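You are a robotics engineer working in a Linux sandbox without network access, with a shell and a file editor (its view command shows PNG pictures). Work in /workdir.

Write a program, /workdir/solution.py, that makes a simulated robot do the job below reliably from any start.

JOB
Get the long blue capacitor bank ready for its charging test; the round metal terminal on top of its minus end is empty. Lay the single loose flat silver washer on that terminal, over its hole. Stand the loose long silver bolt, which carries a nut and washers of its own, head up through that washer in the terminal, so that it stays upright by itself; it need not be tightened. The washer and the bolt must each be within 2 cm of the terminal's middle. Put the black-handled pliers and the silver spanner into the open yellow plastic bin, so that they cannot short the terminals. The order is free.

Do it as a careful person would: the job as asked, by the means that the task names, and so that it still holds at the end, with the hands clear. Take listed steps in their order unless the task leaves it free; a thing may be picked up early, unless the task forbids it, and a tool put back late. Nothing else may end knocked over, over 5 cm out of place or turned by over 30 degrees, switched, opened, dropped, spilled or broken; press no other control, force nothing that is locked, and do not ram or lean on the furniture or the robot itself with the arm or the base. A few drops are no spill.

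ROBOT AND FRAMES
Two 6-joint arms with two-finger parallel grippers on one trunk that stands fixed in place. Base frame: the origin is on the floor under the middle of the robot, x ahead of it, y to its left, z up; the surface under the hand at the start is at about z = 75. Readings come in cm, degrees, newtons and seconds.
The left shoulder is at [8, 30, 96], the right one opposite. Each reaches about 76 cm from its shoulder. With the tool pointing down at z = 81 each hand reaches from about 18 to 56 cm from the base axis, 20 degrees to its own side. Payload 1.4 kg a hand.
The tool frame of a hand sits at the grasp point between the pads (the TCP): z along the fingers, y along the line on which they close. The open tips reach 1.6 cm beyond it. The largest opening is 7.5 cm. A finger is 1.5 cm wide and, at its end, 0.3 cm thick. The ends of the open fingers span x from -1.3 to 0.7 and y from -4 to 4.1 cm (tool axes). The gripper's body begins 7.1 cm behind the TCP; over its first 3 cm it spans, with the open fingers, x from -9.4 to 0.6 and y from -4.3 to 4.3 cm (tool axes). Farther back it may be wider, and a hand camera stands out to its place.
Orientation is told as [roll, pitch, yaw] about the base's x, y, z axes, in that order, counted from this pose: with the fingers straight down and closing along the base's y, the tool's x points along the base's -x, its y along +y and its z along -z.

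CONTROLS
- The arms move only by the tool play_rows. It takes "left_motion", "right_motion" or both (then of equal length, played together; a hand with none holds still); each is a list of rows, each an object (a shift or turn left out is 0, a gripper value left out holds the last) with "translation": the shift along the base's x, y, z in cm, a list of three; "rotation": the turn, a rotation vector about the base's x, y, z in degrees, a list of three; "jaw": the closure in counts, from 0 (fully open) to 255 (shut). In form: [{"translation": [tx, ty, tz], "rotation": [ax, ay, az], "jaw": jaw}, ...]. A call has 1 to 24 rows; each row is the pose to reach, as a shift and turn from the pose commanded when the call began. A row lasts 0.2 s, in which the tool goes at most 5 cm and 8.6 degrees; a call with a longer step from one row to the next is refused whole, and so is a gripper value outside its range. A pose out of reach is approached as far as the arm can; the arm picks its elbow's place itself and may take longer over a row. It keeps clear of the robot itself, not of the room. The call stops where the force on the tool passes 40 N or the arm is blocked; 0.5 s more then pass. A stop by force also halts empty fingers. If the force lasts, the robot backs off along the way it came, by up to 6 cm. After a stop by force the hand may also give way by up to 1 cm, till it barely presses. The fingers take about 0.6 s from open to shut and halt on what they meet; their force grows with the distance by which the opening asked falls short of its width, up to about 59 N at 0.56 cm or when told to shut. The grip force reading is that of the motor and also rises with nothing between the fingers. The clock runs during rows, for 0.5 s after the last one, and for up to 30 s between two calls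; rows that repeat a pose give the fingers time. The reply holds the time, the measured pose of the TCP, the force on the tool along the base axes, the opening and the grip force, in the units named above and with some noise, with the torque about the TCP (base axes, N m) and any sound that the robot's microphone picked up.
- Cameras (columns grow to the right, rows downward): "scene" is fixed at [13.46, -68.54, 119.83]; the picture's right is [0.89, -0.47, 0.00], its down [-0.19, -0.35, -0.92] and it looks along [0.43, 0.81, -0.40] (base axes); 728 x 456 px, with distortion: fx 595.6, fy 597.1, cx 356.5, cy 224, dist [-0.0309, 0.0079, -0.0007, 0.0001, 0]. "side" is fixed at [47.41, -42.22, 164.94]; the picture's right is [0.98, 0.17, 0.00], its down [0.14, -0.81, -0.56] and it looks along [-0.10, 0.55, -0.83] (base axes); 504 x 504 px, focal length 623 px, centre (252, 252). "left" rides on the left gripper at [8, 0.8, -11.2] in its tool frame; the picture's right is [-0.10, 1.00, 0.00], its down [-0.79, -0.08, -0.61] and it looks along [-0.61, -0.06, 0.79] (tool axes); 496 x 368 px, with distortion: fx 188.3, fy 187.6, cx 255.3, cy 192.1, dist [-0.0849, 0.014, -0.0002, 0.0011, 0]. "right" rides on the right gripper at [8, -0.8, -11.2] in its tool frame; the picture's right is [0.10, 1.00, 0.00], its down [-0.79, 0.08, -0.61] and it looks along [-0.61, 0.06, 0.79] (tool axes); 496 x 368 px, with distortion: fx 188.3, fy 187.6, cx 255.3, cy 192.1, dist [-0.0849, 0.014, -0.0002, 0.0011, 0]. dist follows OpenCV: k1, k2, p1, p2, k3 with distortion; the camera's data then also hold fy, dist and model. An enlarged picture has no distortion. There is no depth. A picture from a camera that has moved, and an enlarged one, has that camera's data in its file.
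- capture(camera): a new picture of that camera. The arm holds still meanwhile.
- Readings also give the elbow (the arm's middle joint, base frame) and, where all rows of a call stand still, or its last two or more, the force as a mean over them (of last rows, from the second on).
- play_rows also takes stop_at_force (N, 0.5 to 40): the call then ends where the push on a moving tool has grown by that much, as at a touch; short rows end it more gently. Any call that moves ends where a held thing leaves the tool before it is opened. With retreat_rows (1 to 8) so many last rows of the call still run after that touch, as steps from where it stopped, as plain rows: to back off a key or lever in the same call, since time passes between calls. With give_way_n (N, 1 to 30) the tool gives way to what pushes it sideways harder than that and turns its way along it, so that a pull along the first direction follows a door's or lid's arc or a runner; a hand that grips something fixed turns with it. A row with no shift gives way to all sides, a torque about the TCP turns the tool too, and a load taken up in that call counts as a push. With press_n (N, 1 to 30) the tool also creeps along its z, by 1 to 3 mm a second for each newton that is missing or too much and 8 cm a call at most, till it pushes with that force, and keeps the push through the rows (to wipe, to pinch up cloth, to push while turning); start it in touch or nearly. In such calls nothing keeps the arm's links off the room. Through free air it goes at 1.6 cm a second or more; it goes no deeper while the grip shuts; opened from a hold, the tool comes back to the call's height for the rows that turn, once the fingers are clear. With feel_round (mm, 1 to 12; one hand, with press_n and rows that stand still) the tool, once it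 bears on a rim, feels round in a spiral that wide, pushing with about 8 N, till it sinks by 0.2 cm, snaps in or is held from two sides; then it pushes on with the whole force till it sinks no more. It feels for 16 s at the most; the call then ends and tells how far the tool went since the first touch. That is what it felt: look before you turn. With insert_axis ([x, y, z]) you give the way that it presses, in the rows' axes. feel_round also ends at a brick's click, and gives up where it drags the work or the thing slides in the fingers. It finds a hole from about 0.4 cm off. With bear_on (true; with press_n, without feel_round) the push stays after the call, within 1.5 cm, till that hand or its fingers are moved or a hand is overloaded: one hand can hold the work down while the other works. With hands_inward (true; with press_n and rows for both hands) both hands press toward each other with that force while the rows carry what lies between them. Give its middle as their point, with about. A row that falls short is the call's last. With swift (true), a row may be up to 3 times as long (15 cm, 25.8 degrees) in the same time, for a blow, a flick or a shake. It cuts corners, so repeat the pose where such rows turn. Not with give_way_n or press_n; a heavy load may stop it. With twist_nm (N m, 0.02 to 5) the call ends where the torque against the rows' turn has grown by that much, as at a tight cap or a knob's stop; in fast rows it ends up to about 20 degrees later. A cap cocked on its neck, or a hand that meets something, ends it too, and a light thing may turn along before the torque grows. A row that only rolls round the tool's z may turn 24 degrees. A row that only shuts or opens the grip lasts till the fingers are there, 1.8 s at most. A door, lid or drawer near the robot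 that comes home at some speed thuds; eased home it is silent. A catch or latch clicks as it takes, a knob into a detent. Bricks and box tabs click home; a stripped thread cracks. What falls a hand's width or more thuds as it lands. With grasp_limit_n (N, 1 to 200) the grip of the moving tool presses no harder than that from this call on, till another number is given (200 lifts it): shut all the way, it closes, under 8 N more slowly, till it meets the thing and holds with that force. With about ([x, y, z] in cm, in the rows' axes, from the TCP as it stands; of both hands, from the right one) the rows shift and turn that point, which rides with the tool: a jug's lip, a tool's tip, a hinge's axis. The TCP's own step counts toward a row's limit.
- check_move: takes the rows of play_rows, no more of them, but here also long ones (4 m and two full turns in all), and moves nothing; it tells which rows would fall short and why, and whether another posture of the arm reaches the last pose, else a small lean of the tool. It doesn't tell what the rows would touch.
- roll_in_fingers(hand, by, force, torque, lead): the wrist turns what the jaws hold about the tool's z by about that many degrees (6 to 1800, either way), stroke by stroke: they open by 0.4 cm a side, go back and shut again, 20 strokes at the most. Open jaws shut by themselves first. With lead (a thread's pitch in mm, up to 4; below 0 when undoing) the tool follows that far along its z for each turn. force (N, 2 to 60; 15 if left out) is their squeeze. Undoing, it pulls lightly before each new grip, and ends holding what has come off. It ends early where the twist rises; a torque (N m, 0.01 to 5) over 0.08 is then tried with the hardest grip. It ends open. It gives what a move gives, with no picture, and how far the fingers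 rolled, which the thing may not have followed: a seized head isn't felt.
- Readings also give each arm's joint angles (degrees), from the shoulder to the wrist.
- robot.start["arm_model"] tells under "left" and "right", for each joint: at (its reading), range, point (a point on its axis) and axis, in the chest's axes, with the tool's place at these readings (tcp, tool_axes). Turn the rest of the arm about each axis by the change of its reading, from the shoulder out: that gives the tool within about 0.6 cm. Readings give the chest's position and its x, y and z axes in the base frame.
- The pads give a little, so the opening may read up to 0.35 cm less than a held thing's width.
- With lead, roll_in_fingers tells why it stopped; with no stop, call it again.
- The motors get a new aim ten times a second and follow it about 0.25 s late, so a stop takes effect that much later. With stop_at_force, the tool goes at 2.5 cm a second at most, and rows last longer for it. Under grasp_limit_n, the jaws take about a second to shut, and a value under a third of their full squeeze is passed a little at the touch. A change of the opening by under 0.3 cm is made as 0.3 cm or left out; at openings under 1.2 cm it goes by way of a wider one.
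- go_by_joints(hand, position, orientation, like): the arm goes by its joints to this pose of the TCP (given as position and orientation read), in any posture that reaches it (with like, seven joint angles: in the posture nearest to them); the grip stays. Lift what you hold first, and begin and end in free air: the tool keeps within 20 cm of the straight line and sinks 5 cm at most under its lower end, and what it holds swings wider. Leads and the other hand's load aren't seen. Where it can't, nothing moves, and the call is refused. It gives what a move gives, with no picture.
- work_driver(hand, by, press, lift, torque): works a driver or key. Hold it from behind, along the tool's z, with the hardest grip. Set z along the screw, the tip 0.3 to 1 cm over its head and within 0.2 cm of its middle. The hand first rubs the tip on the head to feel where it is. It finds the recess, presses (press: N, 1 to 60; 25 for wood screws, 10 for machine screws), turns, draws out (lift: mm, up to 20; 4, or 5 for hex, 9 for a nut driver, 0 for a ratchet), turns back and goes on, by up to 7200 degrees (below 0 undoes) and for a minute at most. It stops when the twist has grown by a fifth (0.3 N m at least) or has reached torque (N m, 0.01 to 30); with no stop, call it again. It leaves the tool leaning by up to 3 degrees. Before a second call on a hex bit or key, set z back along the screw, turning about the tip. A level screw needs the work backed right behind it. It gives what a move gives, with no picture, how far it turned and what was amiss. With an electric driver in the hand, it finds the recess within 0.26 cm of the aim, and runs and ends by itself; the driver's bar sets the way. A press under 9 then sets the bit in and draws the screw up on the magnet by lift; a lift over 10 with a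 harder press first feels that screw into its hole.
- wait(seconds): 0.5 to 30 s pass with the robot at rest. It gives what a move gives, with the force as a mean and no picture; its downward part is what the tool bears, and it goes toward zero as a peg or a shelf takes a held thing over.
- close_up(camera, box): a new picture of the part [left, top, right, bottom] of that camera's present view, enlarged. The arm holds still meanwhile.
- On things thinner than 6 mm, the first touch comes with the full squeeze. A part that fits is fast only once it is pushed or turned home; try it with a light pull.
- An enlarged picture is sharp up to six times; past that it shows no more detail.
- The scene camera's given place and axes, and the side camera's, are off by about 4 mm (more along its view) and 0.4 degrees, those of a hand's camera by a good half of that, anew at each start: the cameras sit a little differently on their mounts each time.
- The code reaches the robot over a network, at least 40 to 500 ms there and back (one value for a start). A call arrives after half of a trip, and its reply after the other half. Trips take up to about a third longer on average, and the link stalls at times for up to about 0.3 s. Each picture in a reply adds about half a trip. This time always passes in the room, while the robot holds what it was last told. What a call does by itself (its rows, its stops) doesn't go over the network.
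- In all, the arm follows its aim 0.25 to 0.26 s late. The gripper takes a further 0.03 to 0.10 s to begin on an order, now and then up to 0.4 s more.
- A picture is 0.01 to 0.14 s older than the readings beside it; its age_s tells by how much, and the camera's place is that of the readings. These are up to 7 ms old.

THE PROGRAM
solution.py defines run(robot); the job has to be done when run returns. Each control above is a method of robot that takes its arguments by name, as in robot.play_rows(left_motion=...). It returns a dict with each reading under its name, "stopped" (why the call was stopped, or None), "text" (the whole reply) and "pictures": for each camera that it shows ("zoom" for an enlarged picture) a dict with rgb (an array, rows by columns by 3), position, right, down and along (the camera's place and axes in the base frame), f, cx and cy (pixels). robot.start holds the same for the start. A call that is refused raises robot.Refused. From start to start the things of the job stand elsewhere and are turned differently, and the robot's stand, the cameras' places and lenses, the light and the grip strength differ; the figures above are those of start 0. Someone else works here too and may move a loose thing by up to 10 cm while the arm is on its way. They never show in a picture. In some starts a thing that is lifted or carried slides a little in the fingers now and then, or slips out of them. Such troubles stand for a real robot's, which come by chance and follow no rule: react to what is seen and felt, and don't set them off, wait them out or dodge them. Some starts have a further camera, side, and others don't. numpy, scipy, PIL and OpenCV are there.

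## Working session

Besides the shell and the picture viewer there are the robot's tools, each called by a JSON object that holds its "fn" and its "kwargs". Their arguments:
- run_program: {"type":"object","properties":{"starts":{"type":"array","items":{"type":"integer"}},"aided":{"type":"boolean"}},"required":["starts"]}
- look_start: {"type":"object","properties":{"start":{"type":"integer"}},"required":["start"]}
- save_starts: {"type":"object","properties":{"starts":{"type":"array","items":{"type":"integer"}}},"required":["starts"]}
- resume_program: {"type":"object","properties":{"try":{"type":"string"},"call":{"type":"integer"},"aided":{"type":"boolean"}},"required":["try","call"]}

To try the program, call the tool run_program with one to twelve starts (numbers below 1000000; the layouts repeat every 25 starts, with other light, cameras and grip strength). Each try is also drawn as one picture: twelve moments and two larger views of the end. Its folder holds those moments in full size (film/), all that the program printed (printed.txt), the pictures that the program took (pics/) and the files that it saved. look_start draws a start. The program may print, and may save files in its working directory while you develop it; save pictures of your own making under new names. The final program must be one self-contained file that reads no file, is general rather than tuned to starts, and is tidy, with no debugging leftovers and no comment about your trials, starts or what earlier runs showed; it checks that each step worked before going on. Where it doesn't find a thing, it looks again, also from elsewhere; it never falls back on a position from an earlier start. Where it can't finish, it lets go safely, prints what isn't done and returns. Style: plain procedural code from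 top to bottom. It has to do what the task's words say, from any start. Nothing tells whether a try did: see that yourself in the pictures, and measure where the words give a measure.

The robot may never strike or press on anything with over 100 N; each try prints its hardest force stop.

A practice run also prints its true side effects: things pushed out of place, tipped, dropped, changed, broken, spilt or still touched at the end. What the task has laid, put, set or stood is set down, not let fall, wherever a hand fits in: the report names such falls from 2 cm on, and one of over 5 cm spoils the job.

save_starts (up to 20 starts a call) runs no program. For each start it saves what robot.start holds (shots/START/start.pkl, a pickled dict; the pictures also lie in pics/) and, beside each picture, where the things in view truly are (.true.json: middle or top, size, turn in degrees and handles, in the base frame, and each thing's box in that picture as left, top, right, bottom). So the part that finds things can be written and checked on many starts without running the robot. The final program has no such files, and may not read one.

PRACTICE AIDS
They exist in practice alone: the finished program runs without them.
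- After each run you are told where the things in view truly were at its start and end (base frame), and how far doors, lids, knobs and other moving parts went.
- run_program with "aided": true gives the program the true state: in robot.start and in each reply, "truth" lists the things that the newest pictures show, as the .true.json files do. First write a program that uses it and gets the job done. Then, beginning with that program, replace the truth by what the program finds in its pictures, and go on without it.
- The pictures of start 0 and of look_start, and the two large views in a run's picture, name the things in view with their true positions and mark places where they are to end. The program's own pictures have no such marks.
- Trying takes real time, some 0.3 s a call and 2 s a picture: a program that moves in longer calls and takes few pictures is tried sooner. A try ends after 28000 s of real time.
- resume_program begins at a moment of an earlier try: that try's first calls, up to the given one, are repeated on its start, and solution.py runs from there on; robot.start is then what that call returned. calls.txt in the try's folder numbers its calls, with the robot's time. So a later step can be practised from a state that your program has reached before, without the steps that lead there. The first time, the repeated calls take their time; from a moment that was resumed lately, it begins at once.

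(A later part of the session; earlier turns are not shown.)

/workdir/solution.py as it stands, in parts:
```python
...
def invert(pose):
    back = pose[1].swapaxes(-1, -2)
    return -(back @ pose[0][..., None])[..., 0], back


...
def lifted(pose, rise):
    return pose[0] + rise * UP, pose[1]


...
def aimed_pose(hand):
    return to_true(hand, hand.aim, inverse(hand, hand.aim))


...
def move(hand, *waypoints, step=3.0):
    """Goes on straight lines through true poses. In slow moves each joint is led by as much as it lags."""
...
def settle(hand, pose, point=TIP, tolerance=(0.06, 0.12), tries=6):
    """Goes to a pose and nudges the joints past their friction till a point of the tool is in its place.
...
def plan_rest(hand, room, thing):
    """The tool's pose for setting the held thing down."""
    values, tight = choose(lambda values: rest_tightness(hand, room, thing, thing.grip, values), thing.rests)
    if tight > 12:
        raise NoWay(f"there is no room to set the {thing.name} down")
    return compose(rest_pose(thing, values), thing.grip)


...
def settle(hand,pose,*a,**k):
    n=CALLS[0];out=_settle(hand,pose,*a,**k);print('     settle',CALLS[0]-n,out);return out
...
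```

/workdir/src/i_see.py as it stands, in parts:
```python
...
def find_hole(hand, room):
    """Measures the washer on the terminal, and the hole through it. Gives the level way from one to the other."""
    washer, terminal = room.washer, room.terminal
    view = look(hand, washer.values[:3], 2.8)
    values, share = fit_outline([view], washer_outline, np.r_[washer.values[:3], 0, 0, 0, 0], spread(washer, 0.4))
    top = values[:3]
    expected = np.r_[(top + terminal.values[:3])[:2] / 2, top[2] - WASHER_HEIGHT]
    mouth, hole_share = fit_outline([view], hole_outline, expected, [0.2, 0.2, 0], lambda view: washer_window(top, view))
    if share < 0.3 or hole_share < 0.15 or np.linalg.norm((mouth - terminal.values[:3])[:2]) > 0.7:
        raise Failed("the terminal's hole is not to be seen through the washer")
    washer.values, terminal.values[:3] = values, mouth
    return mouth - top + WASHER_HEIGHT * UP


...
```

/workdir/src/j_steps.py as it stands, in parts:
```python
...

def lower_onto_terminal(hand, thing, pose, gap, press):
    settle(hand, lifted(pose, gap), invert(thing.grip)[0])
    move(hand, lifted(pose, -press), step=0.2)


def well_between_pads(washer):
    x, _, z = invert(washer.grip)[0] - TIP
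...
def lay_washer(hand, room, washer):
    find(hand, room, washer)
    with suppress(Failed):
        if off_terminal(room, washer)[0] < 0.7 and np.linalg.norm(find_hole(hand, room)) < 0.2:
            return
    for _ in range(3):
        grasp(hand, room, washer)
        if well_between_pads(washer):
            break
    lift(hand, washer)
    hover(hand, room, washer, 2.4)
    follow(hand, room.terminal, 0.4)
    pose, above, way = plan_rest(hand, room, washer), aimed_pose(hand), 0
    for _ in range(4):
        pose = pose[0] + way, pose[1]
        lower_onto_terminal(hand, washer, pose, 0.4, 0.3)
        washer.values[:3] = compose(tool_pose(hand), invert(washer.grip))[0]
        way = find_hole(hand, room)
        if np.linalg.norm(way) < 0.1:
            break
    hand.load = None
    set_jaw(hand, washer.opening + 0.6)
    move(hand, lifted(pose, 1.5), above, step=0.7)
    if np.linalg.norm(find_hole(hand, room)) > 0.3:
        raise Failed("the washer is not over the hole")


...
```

```bash
cd /workdir && cat mk.sh dev/dbg.py dev/h.py dev/g1.py tools/v.py tools/p.py
```

```text
#!/bin/bash
cd /workdir; cat src/[a-y]_*.py dev/dbg.py dev/h.py dev/$1.py > solution.py
import pickle,os
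_print=print
def print(*a):
    with open('log.txt','a') as f:_print(*a,file=f)
    if a and str(a[0]).startswith(('FAILED','Not','Setback','The job')):_print(*a)
LOG=[];TAG=[''];CALLS=[0];FITS=[]
_look=look
def look(hand,target=None,radius=0.0,tag=None):
    v=_look(hand,target,radius);v.tag=tag or TAG[0];v.target=target;v.fits=[];v.call=CALLS[0];v.truth=TRUTH[0];LOG.append(v);return v
_fit=fit_outline
def fit_outline(views,outline,start,spread,*a):
    x,q=_fit(views,outline,start,spread,*a)
    for v in views:
        if hasattr(v,'fits'):v.fits.append((outline.__name__,x,q,project(v,outline(x,v).mean(1))))
    return x,q
TRUTH=[None];CAP=[850]
class Counted:
    def __init__(s,r):s.r=r;s.start=r.start;s.Refused=r.Refused
    def __getattr__(s,k):
        f=getattr(s.r,k)
        def g(**a):
            CALLS[0]+=1
            if CALLS[0]>CAP[0]:raise RuntimeError('call cap')
            o=f(**a)
            if o.get('truth'):TRUTH[0]=o['truth']
            if o.get('stopped') or 'hear' in o.get('text','') :print('   call',CALLS[0],k,'stopped:',o.get('stopped'))
            return o
        return g
def truth(robot,name):
    for t in (TRUTH[0] or [])+robot.start.get('truth',[]):
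        if t['name']==name:return t
def bare(h):return SimpleNamespace(**{k:(getattr(x,'name',x) if k=='load' else x) for k,x in vars(h).items() if k not in('robot','reading')})
def save(robot,**extra):
    out=[]
    for v in LOG:
        d=dict(vars(v));h=d.pop('hand');d['hand']=bare(h) if h else None
        out.append(SimpleNamespace(**d))
    pickle.dump(dict(views=out,truth=robot.start.get('truth'),**extra),open('log.pkl','wb'))
def checkpoint(name,hands,**state):
    print('checkpoint',name,'call',CALLS[0]);pickle.dump(([bare(h) for h in hands],state,CALLS[0]),open(name+'.pkl','wb'))
def restore(robot,path):
    hands,state,CALLS[0]=pickle.load(open(path,'rb'))
    r=robot.wait(seconds=.5)
    for h in hands:h.robot=robot;h.reading=r
    return hands,state
np.set_printoptions(precision=2,suppress=True,linewidth=200)
def run(robot):
    robot=Counted(robot);ROBOT[0]=robot
    try:go(robot)
    finally:save(robot)
ROBOT=[None]
NAMES=dict(washer='washer',bolt='minus terminal bolt',pliers='pliers',spanner='spanner',bin='parts bin',terminal='supercapacitor bank')
_measure=measure
def measure(hand,thing,values,*a,**k):
    TAG[0]=thing.name;n=len(LOG);out=_measure(hand,thing,values,*a,**k);f=max(LOG[-1].fits,key=lambda f:f[2])
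    t=truth(ROBOT[0],NAMES[thing.name])
    print(' ',CALLS[0],thing.name,'ok  ' if out is not None else 'MISS','%.2f'%f[2],f[1],'d',(f[1]-values)[[0,1,2,5]],'w',opening(hand),'tip',placed(tool_pose(hand),[TIP])[0],*((t['centre'],t['yaw'],t['tilt']) if t else()))
    TAG[0]='';return out
_choose=choose
def choose(cost,ranges):
    out=_choose(cost,ranges)
    if len(ranges)>2:print('  plan',np.round(out[0],1),'%.1f'%out[1])
    return out
_survey=survey
def survey(hand,rise):
    TAG[0]='survey';out=_survey(hand,rise);TAG[0]='';return out
_calibrate=calibrate
def calibrate(hands,views):
    out=_calibrate(hands,views);print('matches',out);return out
_settle=settle
def settle(hand,pose,*a,**k):
    n=CALLS[0];out=_settle(hand,pose,*a,**k);print('     settle',CALLS[0]-n,out);return out
def prepare(robot):
    hands=[make_hand(robot,n) for n in('left','right')]
    room=make_room();map_room(hands,room);print('bank',room.bank.values,'bin',room.bin.values)
    return hands,room
def ck(name,hands,room):
    r=SimpleNamespace(**vars(room));r.views=[SimpleNamespace(**{**vars(v),'hand':v.hand.name}) for v in room.views]
    checkpoint(name,hands,views=r.views,things={k:(t.values,getattr(t,'grip',None)) for k,t in vars(room).items() if k not in('views','shoulders')})
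def rs(robot,path):
    hands,st=restore(robot,path);room=make_room()
    for k,(v,g) in st['things'].items():getattr(room,k).values=None if v is None else np.r_[v,0][:7];getattr(room,k).grip=g;getattr(room,k).taken_from=None if g is None else v.copy()
    for h in hands:h.load=h.load and getattr(room,h.load)
    for v in st['views']:v.hand=hands[v.hand=='right']
    room.views=st['views'];return hands,room
_find_hole=find_hole
def find_hole(hand,room):
    TAG[0]='seat';t=truth(ROBOT[0],'washer')
    try:return _find_hole(hand,room)
    finally:
        w,f=LOG[-1].fits[-2:];t=truth(ROBOT[0],'washer');print(' ',CALLS[0],'seat %.2f %.2f'%(w[2],f[2]),w[1][:3],(f[1]-w[1][:3])[:2],t and t['centre']);TAG[0]=''
_holds=thread_holds
def thread_holds(hand,bolt):
    T=ROOM[0].terminal.values[:3];r=tool_pose(hand)[1];F=np.c_[heading(bearing(r[:,0])),heading(bearing(r[:,1])),UP];a=(bolt.values[:3]-T)@F
    out=_holds(hand,bolt);print('HOLDS',out,a,(bolt.values[:3]-T)@F);return out
ROOM=[None];_room=make_room
def make_room():ROOM[0]=_room();return ROOM[0]
_check=check_grip
def check_grip(hand,thing):
    TAG[0]=thing.name;n=len(LOG)
    try:_check(hand,thing)
    finally:
        t=truth(ROBOT[0],NAMES[thing.name]);TAG[0]=''
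        print(' ',CALLS[0],thing.name,'held',*(['%.2f'%f[2] for f in LOG[-1].fits] if len(LOG)>n else []),thing.values,'w',opening(hand),'in',invert(thing.grip)[0],*((t['centre'],t['tilt']) if t else()))
_persist=persist
def persist(step,thing,hands,room):
    out=_persist(step,thing,hands,room);ck(thing.name,hands,room);return out
_map=map_room
def map_room(hands,room):
    _map(hands,room);print('bank',room.bank.values,'bin',room.bin.values)
    if not os.path.exists('mapped.pkl'):ck('mapped',hands,room)
def go(robot):
    hands, room = [make_hand(robot, name) for name in ("left", "right")], make_room()
    undone = []
    for tool in (room.spanner, room.pliers):
        if not persist(stow, tool, hands, room):
            undone.append(f"the {tool.name} into the bin")
    if not persist(lay_washer, room.washer, hands, room):
        undone += ["the washer onto the terminal", "the bolt into the terminal"]
    elif not persist(stand_bolt, room.bolt, hands, room):
        undone.append("the bolt into the terminal")
    print(f"Not done: {', '.join(undone)}." if undone else "The job is done.")
def run(robot):
    robot=Counted(robot);ROBOT[0]=robot
    try:go(robot)
    finally:save(robot)
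_well=well_between_pads
def well_between_pads(w):print('GRIP',invert(w.grip)[0]-TIP);return _well(w)
# python3 tools/v.py cols width RUN:tag[,tag][:slice] ...
exec(open('/workdir/dev/lib.py').read())
cols,w=int(sys.argv[1]),int(sys.argv[2]);ims=[];lab=[]
for a in sys.argv[3:]:
    run,tags,*sl=a.split(':',2);d=load(run)
    vs=[v for v in d['views'] if v.tag in tags.split(',')]
    if sl: vs=eval('vs['+sl[0]+']')
    for v in vs:
        im=bright(v,.7)
        for k,f in enumerate(v.fits): dots(im,f[3][::2],[(255,0,0),(0,255,0),(255,0,255)][k%3],.9)
        ims.append(im);lab.append(f"{run[4:]} {v.tag} {v.call} "+' '.join('%.2f'%f[2] for f in v.fits))
show(ims,cols,w,lab)
# python3 tools/p.py cols width RUN:call,call ...   raw pictures by call number
import sys,glob,cv2,numpy as np,re
sys.path.insert(0,'/workdir/tools')
from mont import mont
cols,w=int(sys.argv[1]),int(sys.argv[2]);ims=[];lab=[]
for a in sys.argv[3:]:
    run,calls=a.split(':')
    L=[l.split() for l in open(f'/workdir/runs/{run}/calls.txt')]
    pc=[int(l[0]) for l in L if l[-1] in('close_up','capture')]
    fs=sorted([f for f in glob.glob(f'/workdir/runs/{run}/pics/*.png') if not re.search(r'/000_',f)],key=lambda f:int(f.split('/')[-1].split('_')[0]))
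    pc=pc[len(pc)-len(fs):]
    for c in map(int,calls.split(',')):
        im=cv2.imread(fs[pc.index(c)]);ims.append((255*(im/255.)**.7).astype(np.uint8));lab.append(f'{run} {c}')
mont(ims,cols,w,'/workdir/pics/m.png',lab)
```

```bash
cd /workdir && cp -r src src_old4 && python3 - <<'E'
import re
p='src/j_steps.py';s=open(p).read()
s=s.replace('''def lower_onto_terminal(hand, thing, pose, gap, press):
    settle(hand, lifted(pose, gap), invert(thing.grip)[0])
    move(hand, lifted(pose, -press), step=0.2)
''','''def lower_onto_terminal(hand, thing, pose, gap, press):
    """Sets the held thing down from a gap above. Gives what was left of the way sideways."""
    left = settle(hand, lifted(pose, gap), invert(thing.grip)[0])
    move(hand, lifted(pose, -press), step=0.2)
    return left * [1, 1, 0]
''')
s=s.replace('''    pose, above, way = plan_rest(hand, room, washer), aimed_pose(hand), 0
    for _ in range(4):
        pose = pose[0] + way, pose[1]
        lower_onto_terminal(hand, washer, pose, 0.4, 0.3)
''','''    pose, above, way, left = plan_rest(hand, room, washer), aimed_pose(hand), 0, 0
    for _ in range(4):
        pose = pose[0] + way - left, pose[1]
        left = lower_onto_terminal(hand, washer, pose, 0.6, 0.3)
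''')
open(p,'w').write(s)
p='src/i_see.py';s=open(p).read()
s=s.replace('hole_share < 0.15','hole_share < 0.12')
open(p,'w').write(s)
E
./mk.sh g1 && python3 -c "import ast;ast.parse(open('solution.py').read())"
```

```text
(no output)
```

{"fn": "run_program", "kwargs": {"starts": [9,11,14,15,16,18], "aided": true}}

```text
start 9: the program ran to its end; ended at 629 s after 385 calls; force stops 0; side effects: none; picture: runs/036_start9/film.png
truly, at the start (base frame, cm): washer middle [48.0, 10.0, 75.1], turned -90.0 degrees; supercapacitor bank middle [38.5, 34.9, 82.1], turned -82.0 degrees; minus terminal bolt middle [29.0, 25.0, 78.4], turned -90.0 degrees; pliers middle [31.4, 6.2, 75.6], turned 76.0 degrees; parts bin middle [48.0, -12.0, 81.2], turned -90.0 degrees; spanner middle [30.9, -16.2, 75.4], turned 101.0 degrees; marker pen middle [42.0, -34.0, 75.9], turned 7.0 degrees; minus terminal nut middle [29.0, 25.0, 76.5], turned to 90.0 degrees (shut 0.0, open 12470.0); minus terminal washer middle [29.0, 25.0, 75.8], slid to -0.02 (shut 0.0, open 4.3); pen middle [40.0, -41.0, 75.5], turned -6.0 degrees; glass fuse middle [52.0, -23.5, 75.3], turned -65.0 degrees; plus terminal washer middle [36.3, 50.6, 89.4], slid to -0.0 (shut 0.0, open 2.7); plus spring washer middle [36.3, 50.6, 89.6], slid to 0.03 (shut 0.0, open 2.8); plus terminal nut middle [36.3, 50.6, 90.0], turned to 90.0 degrees (shut 0.0, open 7862.0); plus terminal bolt middle [36.3, 50.6, 91.1], turned -82.0 degrees; ceramic fuse middle [56.0, -24.7, 75.3], turned -105.0 degrees
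truly, at the end (base frame, cm): washer middle [40.9, 18.4, 89.4], turned -99.0 degrees; supercapacitor bank middle [38.5, 34.9, 82.1], turned -82.0 degrees; minus terminal bolt middle [40.8, 18.3, 92.5], turned 108.0 degrees; pliers middle [47.2, -12.5, 76.6], turned 1.0 degrees; parts bin middle [48.0, -12.0, 81.2], turned -90.0 degrees; spanner middle [48.0, -13.7, 75.8], turned 1.0 degrees; minus terminal nut middle [40.8, 18.3, 90.6], turned to 90.0 degrees (shut 0.0, open 12470.0); minus spring washer middle [40.8, 18.3, 90.1], slid to 0.03 (shut 0.0, open 4.4); minus terminal washer middle [40.8, 18.3, 89.9], slid to -0.02 (shut 0.0, open 4.3); plus terminal bolt middle [36.3, 50.6, 91.1], turned -82.0 degrees; plus terminal nut middle [36.3, 50.6, 90.0], turned to 90.0 degrees (shut 0.0, open 7862.0); plus terminal washer middle [36.3, 50.6, 89.4], slid to -0.0 (shut 0.0, open 2.7); marker pen middle [42.0, -34.0, 75.9], turned 7.0 degrees; pen middle [40.0, -41.0, 75.5], turned -6.0 degrees; adapter minus wire middle [48.0, 36.6, 75.2]; adapter plus wire middle [46.4, 44.0, 75.4]
truly, parts that move: minus terminal nut turns from 0 (shut) to 12470 (open) degrees: 90 at the start, 90 to 90 on the way, 90 at the end; minus terminal washer slides from 0 (shut) to 43 (open) mm: -0.2 at the start, -0.2 to -0.2 on the way, -0.2 at the end; plus terminal washer slides from 0 (shut) to 27 (open) mm: -0 at the start, -0 to -0 on the way, -0 at the end; plus spring washer slides from 0 (shut) to 28 (open) mm: 0.3 at the start, 0.3 to 0.3 on the way, 0.3 at the end; plus terminal nut turns from 0 (shut) to 7862 (open) degrees: 90 at the start, 90 to 90 on the way, 90 at the end; pliers handle turns from 0 (shut) to 34 (open) degrees: 5 at the start, -0 to 5 on the way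, -0 at the end; black alligator clip lever turns from 0 (shut) to 38 (open) degrees: -0 at the start, -0 to -0 on the way, -0 at the end; multimeter range dial turns from 0 (shut) to 180 (open) degrees: 54 at the start, 54 to 54 on the way, 54 at the end
Setback with the spanner: the right arm stopped: stopped in row 7 (right hand): the held thing left the tool; the commanded pose is now the measured one.
The job is done.

start 11: the program ran to its end; ended at 776 s after 409 calls; force stops 0; side effects: none; picture: runs/036_start11/film.png
truly, at the start (base frame, cm): washer middle [53.0, 10.0, 75.1], turned -90.0 degrees; supercapacitor bank middle [43.5, 34.9, 82.1], turned -82.0 degrees; minus terminal bolt middle [34.0, 25.0, 78.4], turned -90.0 degrees; pliers middle [38.8, 10.1, 75.6], turned 81.0 degrees; parts bin middle [53.0, -12.0, 81.2], turned -90.0 degrees; spanner middle [34.8, -13.2, 75.4], turned 66.0 degrees; minus terminal nut middle [34.0, 25.0, 76.5], turned to 90.0 degrees (shut 0.0, open 12470.0); minus terminal washer middle [34.0, 25.0, 75.8], slid to -0.02 (shut 0.0, open 4.3); marker pen middle [47.0, -34.0, 75.9], turned 7.0 degrees; pen middle [45.0, -41.0, 75.5], turned -6.0 degrees; glass fuse middle [57.0, -23.5, 75.3], turned -65.0 degrees; unmarked bare wire end middle [48.9, 25.4, 75.1], turned -90.0 degrees; plus terminal washer middle [41.3, 50.6, 89.4], slid to -0.0 (shut 0.0, open 2.7); plus spring washer middle [41.3, 50.6, 89.6], slid to 0.03 (shut 0.0, open 2.8); plus terminal nut middle [41.3, 50.6, 90.0], turned to 90.0 degrees (shut 0.0, open 7862.0); plus terminal bolt middle [41.3, 50.6, 91.1], turned -82.0 degrees
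truly, at the end (base frame, cm): washer middle [45.8, 18.4, 89.4], turned -92.0 degrees; supercapacitor bank middle [43.5, 34.9, 82.1], turned -82.0 degrees; minus terminal bolt middle [45.8, 18.3, 92.5], turned 103.0 degrees; pliers middle [52.5, -12.1, 76.5], turned 2.0 degrees; parts bin middle [53.0, -12.0, 81.2], turned -90.0 degrees; spanner middle [52.7, -14.5, 75.8], turned -7.0 degrees; minus terminal nut middle [45.8, 18.3, 90.6], turned to 90.0 degrees (shut 0.0, open 12470.0); plus terminal bolt middle [41.3, 50.6, 91.1], turned -82.0 degrees; minus spring washer middle [45.8, 18.3, 90.1], slid to 0.03 (shut 0.0, open 4.4); minus terminal washer middle [45.8, 18.3, 89.9], slid to -0.02 (shut 0.0, open 4.3); plus terminal nut middle [41.3, 50.6, 90.0], turned to 90.0 degrees (shut 0.0, open 7862.0); plus terminal washer middle [41.3, 50.6, 89.4], slid to -0.0 (shut 0.0, open 2.7); pen middle [45.0, -41.0, 75.5], turned -6.0 degrees; marker pen middle [47.0, -34.0, 75.9], turned 7.0 degrees; unmarked bare wire end middle [48.9, 25.4, 75.1], turned -90.0 degrees; adapter minus wire middle [53.0, 36.6, 75.2]
truly, parts that move: minus terminal nut turns from 0 (shut) to 12470 (open) degrees: 90 at the start, 90 to 90 on the way, 90 at the end; minus terminal washer slides from 0 (shut) to 43 (open) mm: -0.2 at the start, -0.2 to -0.2 on the way, -0.2 at the end; plus terminal washer slides from 0 (shut) to 27 (open) mm: -0 at the start, -0 to -0 on the way, -0 at the end; plus spring washer slides from 0 (shut) to 28 (open) mm: 0.3 at the start, 0.3 to 0.3 on the way, 0.3 at the end; plus terminal nut turns from 0 (shut) to 7862 (open) degrees: 90 at the start, 90 to 90 on the way, 90 at the end; pliers handle turns from 0 (shut) to 34 (open) degrees: 5 at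 the start, -0 to 5 on the way, 0 at the end; black alligator clip lever turns from 0 (shut) to 38 (open) degrees: -0 at the start, -0 to -0 on the way, -0 at the end; minus spring washer slides from 0 (shut) to 44 (open) mm: 0.3 at the start, 0.3 to 0.3 on the way, 0.3 at the end
Setback with the bolt: the left arm stopped: stopped in row 8 (left hand): the held thing left the tool; the commanded pose is now the measured one.
The job is done.

start 14: the program ran to its end; ended at 575 s after 376 calls; force stops 0; side effects: none; picture: runs/036_start14/film.png
truly, at the start (base frame, cm): washer middle [53.0, 5.0, 75.1], turned -90.0 degrees; supercapacitor bank middle [43.5, 29.9, 82.1], turned -82.0 degrees; minus terminal bolt middle [34.0, 20.0, 78.4], turned -90.0 degrees; pliers middle [38.8, 5.1, 75.6], turned 81.0 degrees; parts bin middle [52.9, -14.7, 81.2], turned -96.0 degrees; spanner middle [36.0, -14.0, 75.4], turned -90.0 degrees; minus terminal nut middle [34.0, 20.0, 76.5], turned to 90.0 degrees (shut 0.0, open 12470.0); minus terminal washer middle [34.0, 20.0, 75.8], slid to -0.02 (shut 0.0, open 4.3); marker pen middle [47.0, -39.0, 75.9], turned 7.0 degrees; plus terminal washer middle [41.3, 45.6, 89.4], slid to -0.0 (shut 0.0, open 2.7); plus spring washer middle [41.3, 45.6, 89.6], slid to 0.03 (shut 0.0, open 2.8); plus terminal nut middle [41.3, 45.6, 90.0], turned to 90.0 degrees (shut 0.0, open 7862.0); plus terminal bolt middle [41.3, 45.6, 91.1], turned -82.0 degrees; pen middle [45.0, -46.0, 75.5], turned -6.0 degrees; glass fuse middle [57.0, -28.5, 75.3], turned -65.0 degrees; unmarked bare wire end middle [48.9, 20.4, 75.1], turned -90.0 degrees
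truly, at the end (base frame, cm): washer middle [46.0, 13.3, 89.4], turned -94.0 degrees; supercapacitor bank middle [43.4, 29.9, 82.1], turned -82.0 degrees; minus terminal bolt middle [45.8, 13.3, 92.5], turned 99.0 degrees; pliers middle [52.8, -14.6, 76.4], turned -3.0 degrees; parts bin middle [53.0, -14.4, 81.2], turned -96.0 degrees; spanner middle [52.6, -16.0, 75.8], turned 174.0 degrees; plus terminal bolt middle [41.3, 45.6, 91.1], turned -82.0 degrees; plus terminal nut middle [41.3, 45.6, 90.0], turned to 90.0 degrees (shut 0.0, open 7862.0); plus spring washer middle [41.3, 45.6, 89.6], slid to 0.03 (shut 0.0, open 2.8); plus terminal washer middle [41.3, 45.6, 89.4], slid to -0.0 (shut 0.0, open 2.7); minus terminal nut middle [45.8, 13.3, 90.6], turned to 90.0 degrees (shut 0.0, open 12470.0); minus spring washer middle [45.8, 13.3, 90.1], slid to 0.03 (shut 0.0, open 4.4); minus terminal washer middle [45.8, 13.3, 89.9], slid to -0.02 (shut 0.0, open 4.3); marker pen middle [47.0, -39.0, 75.9], turned 7.0 degrees; pen middle [45.0, -46.0, 75.5], turned -6.0 degrees; adapter plus wire middle [51.4, 39.0, 75.4]
truly, parts that move: minus terminal nut turns from 0 (shut) to 12470 (open) degrees: 90 at the start, 90 to 90 on the way, 90 at the end; minus terminal washer slides from 0 (shut) to 43 (open) mm: -0.2 at the start, -0.2 to -0.2 on the way, -0.2 at the end; plus terminal washer slides from 0 (shut) to 27 (open) mm: -0 at the start, -0 to -0 on the way, -0 at the end; plus spring washer slides from 0 (shut) to 28 (open) mm: 0.3 at the start, 0.3 to 0.3 on the way, 0.3 at the end; plus terminal nut turns from 0 (shut) to 7862 (open) degrees: 90 at the start, 90 to 90 on the way, 90 at the end; pliers handle turns from 0 (shut) to 34 (open) degrees: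 5 at the start, -0 to 5 on the way, 0 at the end; black alligator clip lever turns from 0 (shut) to 38 (open) degrees: -0 at the start, -0 to -0 on the way, -0 at the end; minus spring washer slides from 0 (shut) to 44 (open) mm: 0.3 at the start, 0.3 to 0.3 on the way, 0.3 at the end
The job is done.

start 15: the program ran to its end; ended at 679 s after 368 calls; force stops 0; side effects: none; picture: runs/036_start15/film.png
truly, at the start (base frame, cm): washer middle [53.0, 5.0, 75.1], turned -90.0 degrees; supercapacitor bank middle [43.5, 29.9, 82.1], turned -82.0 degrees; minus terminal bolt middle [34.0, 20.0, 78.4], turned -90.0 degrees; pliers middle [38.8, 5.1, 75.6], turned 81.0 degrees; parts bin middle [53.0, -17.0, 81.2], turned -90.0 degrees; spanner middle [35.0, -14.8, 75.4], turned -111.0 degrees; minus terminal nut middle [34.0, 20.0, 76.5], turned to 90.0 degrees (shut 0.0, open 12470.0); minus terminal washer middle [34.0, 20.0, 75.8], slid to -0.02 (shut 0.0, open 4.3); marker pen middle [47.0, -39.0, 75.9], turned 7.0 degrees; plus terminal washer middle [41.3, 45.6, 89.4], slid to -0.0 (shut 0.0, open 2.7); plus spring washer middle [41.3, 45.6, 89.6], slid to 0.03 (shut 0.0, open 2.8); plus terminal nut middle [41.3, 45.6, 90.0], turned to 90.0 degrees (shut 0.0, open 7862.0); plus terminal bolt middle [41.3, 45.6, 91.1], turned -82.0 degrees; pen middle [45.0, -46.0, 75.5], turned -6.0 degrees; glass fuse middle [57.0, -28.5, 75.3], turned -65.0 degrees; ceramic fuse middle [61.0, -29.7, 75.3], turned -105.0 degrees
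truly, at the end (base frame, cm): washer middle [45.8, 13.4, 89.4], turned -93.0 degrees; supercapacitor bank middle [43.4, 29.9, 82.1], turned -82.0 degrees; minus terminal bolt middle [45.8, 13.3, 92.5], turned 101.0 degrees; pliers middle [52.4, -17.4, 76.4], turned 2.0 degrees; parts bin middle [53.0, -17.0, 81.2], turned -90.0 degrees; spanner middle [52.3, -18.6, 75.8], turned 177.0 degrees; plus terminal bolt middle [41.3, 45.6, 91.1], turned -82.0 degrees; plus terminal nut middle [41.3, 45.6, 90.0], turned to 90.0 degrees (shut 0.0, open 7862.0); plus terminal washer middle [41.3, 45.6, 89.4], slid to -0.0 (shut 0.0, open 2.7); minus terminal nut middle [45.8, 13.3, 90.6], turned to 90.0 degrees (shut 0.0, open 12470.0); minus spring washer middle [45.8, 13.3, 90.1], slid to 0.03 (shut 0.0, open 4.4); minus terminal washer middle [45.8, 13.3, 89.9], slid to -0.02 (shut 0.0, open 4.3); marker pen middle [47.0, -39.0, 75.9], turned 7.0 degrees; pen middle [45.0, -46.0, 75.5], turned -6.0 degrees; adapter plus wire middle [51.4, 39.0, 75.4]; adapter minus wire middle [53.0, 31.6, 75.2]
truly, parts that move: minus terminal nut turns from 0 (shut) to 12470 (open) degrees: 90 at the start, 90 to 90 on the way, 90 at the end; minus terminal washer slides from 0 (shut) to 43 (open) mm: -0.2 at the start, -0.2 to -0.2 on the way, -0.2 at the end; plus terminal washer slides from 0 (shut) to 27 (open) mm: -0 at the start, -0 to -0 on the way, -0 at the end; plus spring washer slides from 0 (shut) to 28 (open) mm: 0.3 at the start, 0.3 to 0.3 on the way, 0.3 at the end; plus terminal nut turns from 0 (shut) to 7862 (open) degrees: 90 at the start, 90 to 90 on the way, 90 at the end; pliers handle turns from 0 (shut) to 34 (open) degrees: 5 at the start, -0 to 5 on the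 way, 0 at the end; black alligator clip lever turns from 0 (shut) to 38 (open) degrees: -0 at the start, -0 to -0 on the way, -0 at the end; multimeter range dial turns from 0 (shut) to 180 (open) degrees: 54 at the start, 54 to 54 on the way, 54 at the end
The job is done.

start 16: the program ran to its end; ended at 540 s after 345 calls; force stops 0; side effects: none; picture: runs/036_start16/film.png
truly, at the start (base frame, cm): washer middle [48.0, 5.0, 75.1], turned -90.0 degrees; supercapacitor bank middle [38.5, 29.9, 82.1], turned -82.0 degrees; minus terminal bolt middle [29.0, 20.0, 78.4], turned -90.0 degrees; pliers middle [33.8, 5.1, 75.6], turned 81.0 degrees; parts bin middle [48.0, -17.0, 81.2], turned -90.0 degrees; spanner middle [29.5, -19.1, 75.4], turned -94.0 degrees; marker pen middle [42.0, -39.0, 75.9], turned 7.0 degrees; minus terminal nut middle [29.0, 20.0, 76.5], turned to 90.0 degrees (shut 0.0, open 12470.0); minus terminal washer middle [29.0, 20.0, 75.8], slid to -0.02 (shut 0.0, open 4.3); plus terminal washer middle [36.3, 45.6, 89.4], slid to -0.0 (shut 0.0, open 2.7); plus spring washer middle [36.3, 45.6, 89.6], slid to 0.03 (shut 0.0, open 2.8); plus terminal nut middle [36.3, 45.6, 90.0], turned to 90.0 degrees (shut 0.0, open 7862.0); plus terminal bolt middle [36.3, 45.6, 91.1], turned -82.0 degrees; glass fuse middle [52.0, -28.5, 75.3], turned -65.0 degrees; pen middle [40.0, -46.0, 75.5], turned -6.0 degrees; ceramic fuse middle [56.0, -29.7, 75.3], turned -105.0 degrees
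truly, at the end (base frame, cm): washer middle [40.9, 13.3, 89.4], turned -104.0 degrees; supercapacitor bank middle [38.4, 29.9, 82.1], turned -82.0 degrees; minus terminal bolt middle [40.8, 13.3, 92.5], turned 103.0 degrees; pliers middle [47.9, -17.4, 76.4], turned 0.0 degrees; parts bin middle [48.0, -17.0, 81.2], turned -90.0 degrees; spanner middle [47.7, -18.6, 75.8], turned -180.0 degrees; plus terminal bolt middle [36.3, 45.6, 91.1], turned -82.0 degrees; plus terminal nut middle [36.3, 45.6, 90.0], turned to 90.0 degrees (shut 0.0, open 7862.0); plus terminal washer middle [36.3, 45.6, 89.4], slid to -0.0 (shut 0.0, open 2.7); minus terminal nut middle [40.8, 13.3, 90.6], turned to 90.0 degrees (shut 0.0, open 12470.0); minus spring washer middle [40.8, 13.3, 90.1], slid to 0.03 (shut 0.0, open 4.4); minus terminal washer middle [40.8, 13.3, 89.9], slid to -0.02 (shut 0.0, open 4.3); marker pen middle [42.0, -39.0, 75.9], turned 7.0 degrees; pen middle [40.0, -46.0, 75.5], turned -6.0 degrees; adapter plus wire middle [46.4, 39.0, 75.4]; adapter minus wire middle [48.0, 31.6, 75.2]
truly, parts that move: minus terminal nut turns from 0 (shut) to 12470 (open) degrees: 90 at the start, 90 to 90 on the way, 90 at the end; minus terminal washer slides from 0 (shut) to 43 (open) mm: -0.2 at the start, -0.2 to -0.2 on the way, -0.2 at the end; plus terminal washer slides from 0 (shut) to 27 (open) mm: -0 at the start, -0 to -0 on the way, -0 at the end; plus spring washer slides from 0 (shut) to 28 (open) mm: 0.3 at the start, 0.3 to 0.3 on the way, 0.3 at the end; plus terminal nut turns from 0 (shut) to 7862 (open) degrees: 90 at the start, 90 to 90 on the way, 90 at the end; pliers handle turns from 0 (shut) to 34 (open) degrees: 5 at the start, -0 to 5 on the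 way, -0 at the end; black alligator clip lever turns from 0 (shut) to 38 (open) degrees: -0 at the start, -0 to -0 on the way, -0 at the end; multimeter range dial turns from 0 (shut) to 180 (open) degrees: 54 at the start, 54 to 54 on the way, 54 at the end
The job is done.

start 18: the program ran to its end; ended at 682 s after 466 calls; force stops 0; side effects: none; picture: runs/036_start18/film.png
truly, at the start (base frame, cm): washer middle [53.0, 5.0, 75.1], turned -90.0 degrees; supercapacitor bank middle [43.5, 29.9, 82.1], turned -82.0 degrees; minus terminal bolt middle [34.0, 20.0, 78.4], turned -90.0 degrees; pliers middle [38.8, 5.1, 75.6], turned 81.0 degrees; parts bin middle [53.0, -17.0, 81.2], turned -90.0 degrees; spanner middle [34.5, -20.3, 75.4], turned 95.0 degrees; minus terminal nut middle [34.0, 20.0, 76.5], turned to 90.0 degrees (shut 0.0, open 12470.0); minus terminal washer middle [34.0, 20.0, 75.8], slid to -0.02 (shut 0.0, open 4.3); marker pen middle [47.0, -39.0, 75.9], turned 7.0 degrees; plus terminal washer middle [41.3, 45.6, 89.4], slid to -0.0 (shut 0.0, open 2.7); plus spring washer middle [41.3, 45.6, 89.6], slid to 0.03 (shut 0.0, open 2.8); plus terminal nut middle [41.3, 45.6, 90.0], turned to 90.0 degrees (shut 0.0, open 7862.0); plus terminal bolt middle [41.3, 45.6, 91.1], turned -82.0 degrees; pen middle [45.0, -46.0, 75.5], turned -6.0 degrees; glass fuse middle [57.0, -28.5, 75.3], turned -65.0 degrees; ceramic fuse middle [61.0, -29.7, 75.3], turned -105.0 degrees
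truly, at the end (base frame, cm): washer middle [45.9, 13.3, 89.4], turned -95.0 degrees; supercapacitor bank middle [43.4, 29.9, 82.1], turned -82.0 degrees; minus terminal bolt middle [45.8, 13.3, 92.5], turned 98.0 degrees; pliers middle [52.9, -17.3, 76.4], turned 1.0 degrees; parts bin middle [53.0, -17.0, 81.2], turned -90.0 degrees; spanner middle [52.6, -18.6, 75.8], turned -179.0 degrees; plus terminal bolt middle [41.3, 45.6, 91.1], turned -82.0 degrees; plus terminal nut middle [41.3, 45.6, 90.0], turned to 90.0 degrees (shut 0.0, open 7862.0); plus terminal washer middle [41.3, 45.6, 89.4], slid to -0.0 (shut 0.0, open 2.7); minus terminal nut middle [45.8, 13.3, 90.6], turned to 90.0 degrees (shut 0.0, open 12470.0); minus spring washer middle [45.8, 13.3, 90.1], slid to 0.03 (shut 0.0, open 4.4); minus terminal washer middle [45.8, 13.3, 89.9], slid to -0.02 (shut 0.0, open 4.3); marker pen middle [47.0, -39.0, 75.9], turned 7.0 degrees; pen middle [45.0, -46.0, 75.5], turned -6.0 degrees; adapter plus wire middle [51.4, 39.0, 75.4]; adapter minus wire middle [53.0, 31.6, 75.2]
truly, parts that move: minus terminal nut turns from 0 (shut) to 12470 (open) degrees: 90 at the start, 90 to 90 on the way, 90 at the end; minus terminal washer slides from 0 (shut) to 43 (open) mm: -0.2 at the start, -0.2 to -0.2 on the way, -0.2 at the end; plus terminal washer slides from 0 (shut) to 27 (open) mm: -0 at the start, -0 to -0 on the way, -0 at the end; plus spring washer slides from 0 (shut) to 28 (open) mm: 0.3 at the start, 0.3 to 0.3 on the way, 0.3 at the end; plus terminal nut turns from 0 (shut) to 7862 (open) degrees: 90 at the start, 90 to 90 on the way, 90 at the end; pliers handle turns from 0 (shut) to 34 (open) degrees: 5 at the start, -0 to 5 on the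 way, -0 at the end; black alligator clip lever turns from 0 (shut) to 38 (open) degrees: -0 at the start, -0 to -0 on the way, -0 at the end; multimeter range dial turns from 0 (shut) to 180 (open) degrees: 54 at the start, 54 to 54 on the way, 54 at the end
Setback with the spanner: the spanner cannot be seen in the expected place.
The job is done.
```

```bash
cd /workdir && grep -n -B6 -A12 Setback runs/036_start18/log.txt | cut -c1-220 | head -60; grep -c . runs/036_start*/log.txt; grep HOLDS runs/036_start*/log.txt; grep -h ' seat' runs/036_start*/log.txt
```

```text
4-checkpoint mapped call 88
5-  91 spanner ok   0.45 [ 34.66 -20.16  75.15   0.     0.    93.95   0.  ] d [ 0.16  0.18 -0.25 -2.05] w 7.5 tip [ 32.3  -21.11  99.43] [34.5, -20.3, 75.4] 95.0 1
6-  plan [  0.   -2.4   9.3  -1.   -0.1   0.6   1.8   0.  179.4   0.   -6.9] 0.4
7-  96 spanner ok   0.42 [ 34.44 -19.99  75.28   0.     0.    94.7    0.  ] d [-0.22  0.16  0.13  0.75] w 3.23 tip [ 34.87 -20.3   80.82] [34.5, -20.3, 75.4] 95.0 1
8-     settle 1 [0.06 0.14 0.  ]
9-  99 spanner MISS 0.03 [ 34.03 -19.84  75.21   0.     0.    92.72   0.  ] d [-0.41  0.15 -0.07 -1.99] w 3.23 tip [ 34.38 -20.11  77.12] [38.0, -28.6, 75.4] 95.0 1
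10:Setback with the spanner: the spanner cannot be seen in the expected place.
11-matches [927, 648]
12-bank [ 43.37  29.85  75.     0.     0.   278.     0.  ] bin [ 53.06 -16.9   74.64   0.     0.   179.98   0.  ]
13-  194 spanner MISS 0.08 [ 35.88 -21.42  75.42   0.     0.    95.89   1.  ] d [ 1.44 -1.43  0.15  1.19] w 7.5 tip [ 32.27 -20.93  99.33] [38.0, -28.6, 75.4] 95.0 1
14-  197 spanner ok   0.50 [ 38.23 -28.63  75.16   0.     0.    94.     0.  ] d [ 0.23  0.04 -0.24 -2.  ] w 7.5 tip [ 35.36 -28.68  99.37] [38.0, -28.6, 75.4] 95.0 1
15-  plan [ -0.2 144.1   8.5  -0.9   0.4   0.6   1.8   0.    0.   -0.2   7.2] 0.5
16-  202 spanner ok   0.52 [ 37.95 -28.77  75.49   0.     0.    93.73   0.  ] d [-0.27 -0.14  0.33 -0.27] w 3.23 tip [ 38.5  -28.65  80.74] [38.0, -28.6, 75.4] 95.0 1
17-     settle 2 [ 0.01 -0.17 -0.02]
18-  207 spanner ok   0.51 [ 37.95 -28.76  75.52   0.     0.    93.83   0.  ] d [0.   0.01 0.03 0.1 ] w 3.23 tip [ 37.98 -28.8   77.35] [38.0, -28.6, 75.4] 95.0 1
19-     settle 1 [ 0.03 -0.08 -0.01]
20-  210 spanner ok   0.46 [ 37.93 -28.77  75.49   0.     0.    93.79   0.  ] d [-0.03 -0.01 -0.03 -0.04] w 3.23 tip [ 37.92 -28.82  75.57] [38.0, -28.6, 75.4] 95.0 1
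21-     settle 1 [-0.04 -0.08 -0.02]
22-  219 spanner held 0.52 0.52 [ 37.77 -28.76  75.53   0.05  -0.01  93.74   0.  ] w 1.23 in [ 0.54 -0.04  1.01] [37.9, -28.6, 75.4] 1
runs/036_start11/log.txt:103
runs/036_start14/log.txt:90
runs/036_start15/log.txt:89
runs/036_start16/log.txt:87
runs/036_start18/log.txt:96
runs/036_start9/log.txt:98
runs/036_start11/log.txt:HOLDS True [ 0.    0.07 -0.19] [ 0.2  -0.03 -0.27]
runs/036_start14/log.txt:HOLDS True [ 0.    0.05 -0.16] [ 0.08  0.02 -0.11]
runs/036_start15/log.txt:HOLDS True [ 0.05  0.05 -0.01] [ 0.08  0.2  -0.11]
runs/036_start16/log.txt:HOLDS True [ 0.09 -0.04  0.07] [ 0.1  -0.25 -0.01]
runs/036_start18/log.txt:HOLDS True [ 0.13  0.08 -0.08] [-0.04  0.03  0.  ]
runs/036_start9/log.txt:HOLDS True [-0.01  0.07 -0.12] [ 0.03 -0.07 -0.12]
  229 seat 0.56 0.50 [45.84 18.55 89.43] [ 0.13 -0.05] [45.7, 18.4, 89.4]
  235 seat 0.54 0.53 [45.88 18.5  89.43] [ 0.07 -0.04] [45.8, 18.4, 89.4]
  239 seat 0.58 0.43 [45.86 18.53 89.49] [ 0.08 -0.05] [45.8, 18.4, 89.4]
  284 seat 0.54 0.29 [45.82 18.42 89.53] [ 0.06 -0.05] [45.8, 18.4, 89.4]
  316 seat 0.59 0.28 [45.94 18.42 89.51] [ 0.11 -0.04] [45.8, 18.4, 89.4]
  228 seat 0.55 0.59 [45.82 13.61 89.57] [ 0.12 -0.07] [45.7, 13.4, 89.4]
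  238 seat 0.59 0.61 [45.92 13.49 89.61] [-0.03 -0.01] [45.9, 13.3, 89.4]
  242 seat 0.58 0.33 [45.87 13.42 89.7 ] [-0.09  0.02] [45.9, 13.3, 89.4]
  282 seat 0.56 0.38 [45.95 13.35 89.75] [-0.03  0.02] [45.9, 13.3, 89.4]
  225 seat 0.65 0.46 [46.14 13.4  89.32] [-0.13  0.01] [46.0, 13.3, 89.4]
  233 seat 0.60 0.57 [45.91 13.47 89.38] [ 0.01 -0.05] [45.9, 13.4, 89.4]
  237 seat 0.58 0.39 [45.86 13.4  89.52] [ 0.   -0.04] [45.9, 13.4, 89.4]
  277 seat 0.60 0.41 [45.96 13.31 89.48] [-0.02 -0.02] [45.9, 13.4, 89.4]
  218 seat 0.57 0.54 [40.98 13.53 89.77] [-0.02 -0.01] [40.9, 13.3, 89.4]
  224 seat 0.52 0.17 [40.87 13.48 89.89] [ 0.   -0.01] [40.9, 13.3, 89.4]
  262 seat 0.56 0.40 [40.94 13.63 89.87] [-0.03 -0.01] [40.9, 13.3, 89.4]
  337 seat 0.56 0.53 [46.06 13.43 89.3 ] [-0.03  0.02] [45.9, 13.3, 89.4]
  341 seat 0.56 0.34 [45.93 13.22 89.4 ] [-0.09  0.06] [45.9, 13.3, 89.4]
  379 seat 0.50 0.36 [46.02 13.16 89.44] [-0.03  0.04] [45.9, 13.3, 89.4]
  263 seat 0.49 0.39 [40.89 18.48 89.6 ] [-0.01 -0.06] [40.9, 18.4, 89.4]
  267 seat 0.52 0.18 [40.86 18.4  89.7 ] [-0.02 -0.05] [40.9, 18.4, 89.4]
  309 seat 0.54 0.35 [40.91 18.34 89.64] [-0.03 -0.03] [40.9, 18.4, 89.4]
```

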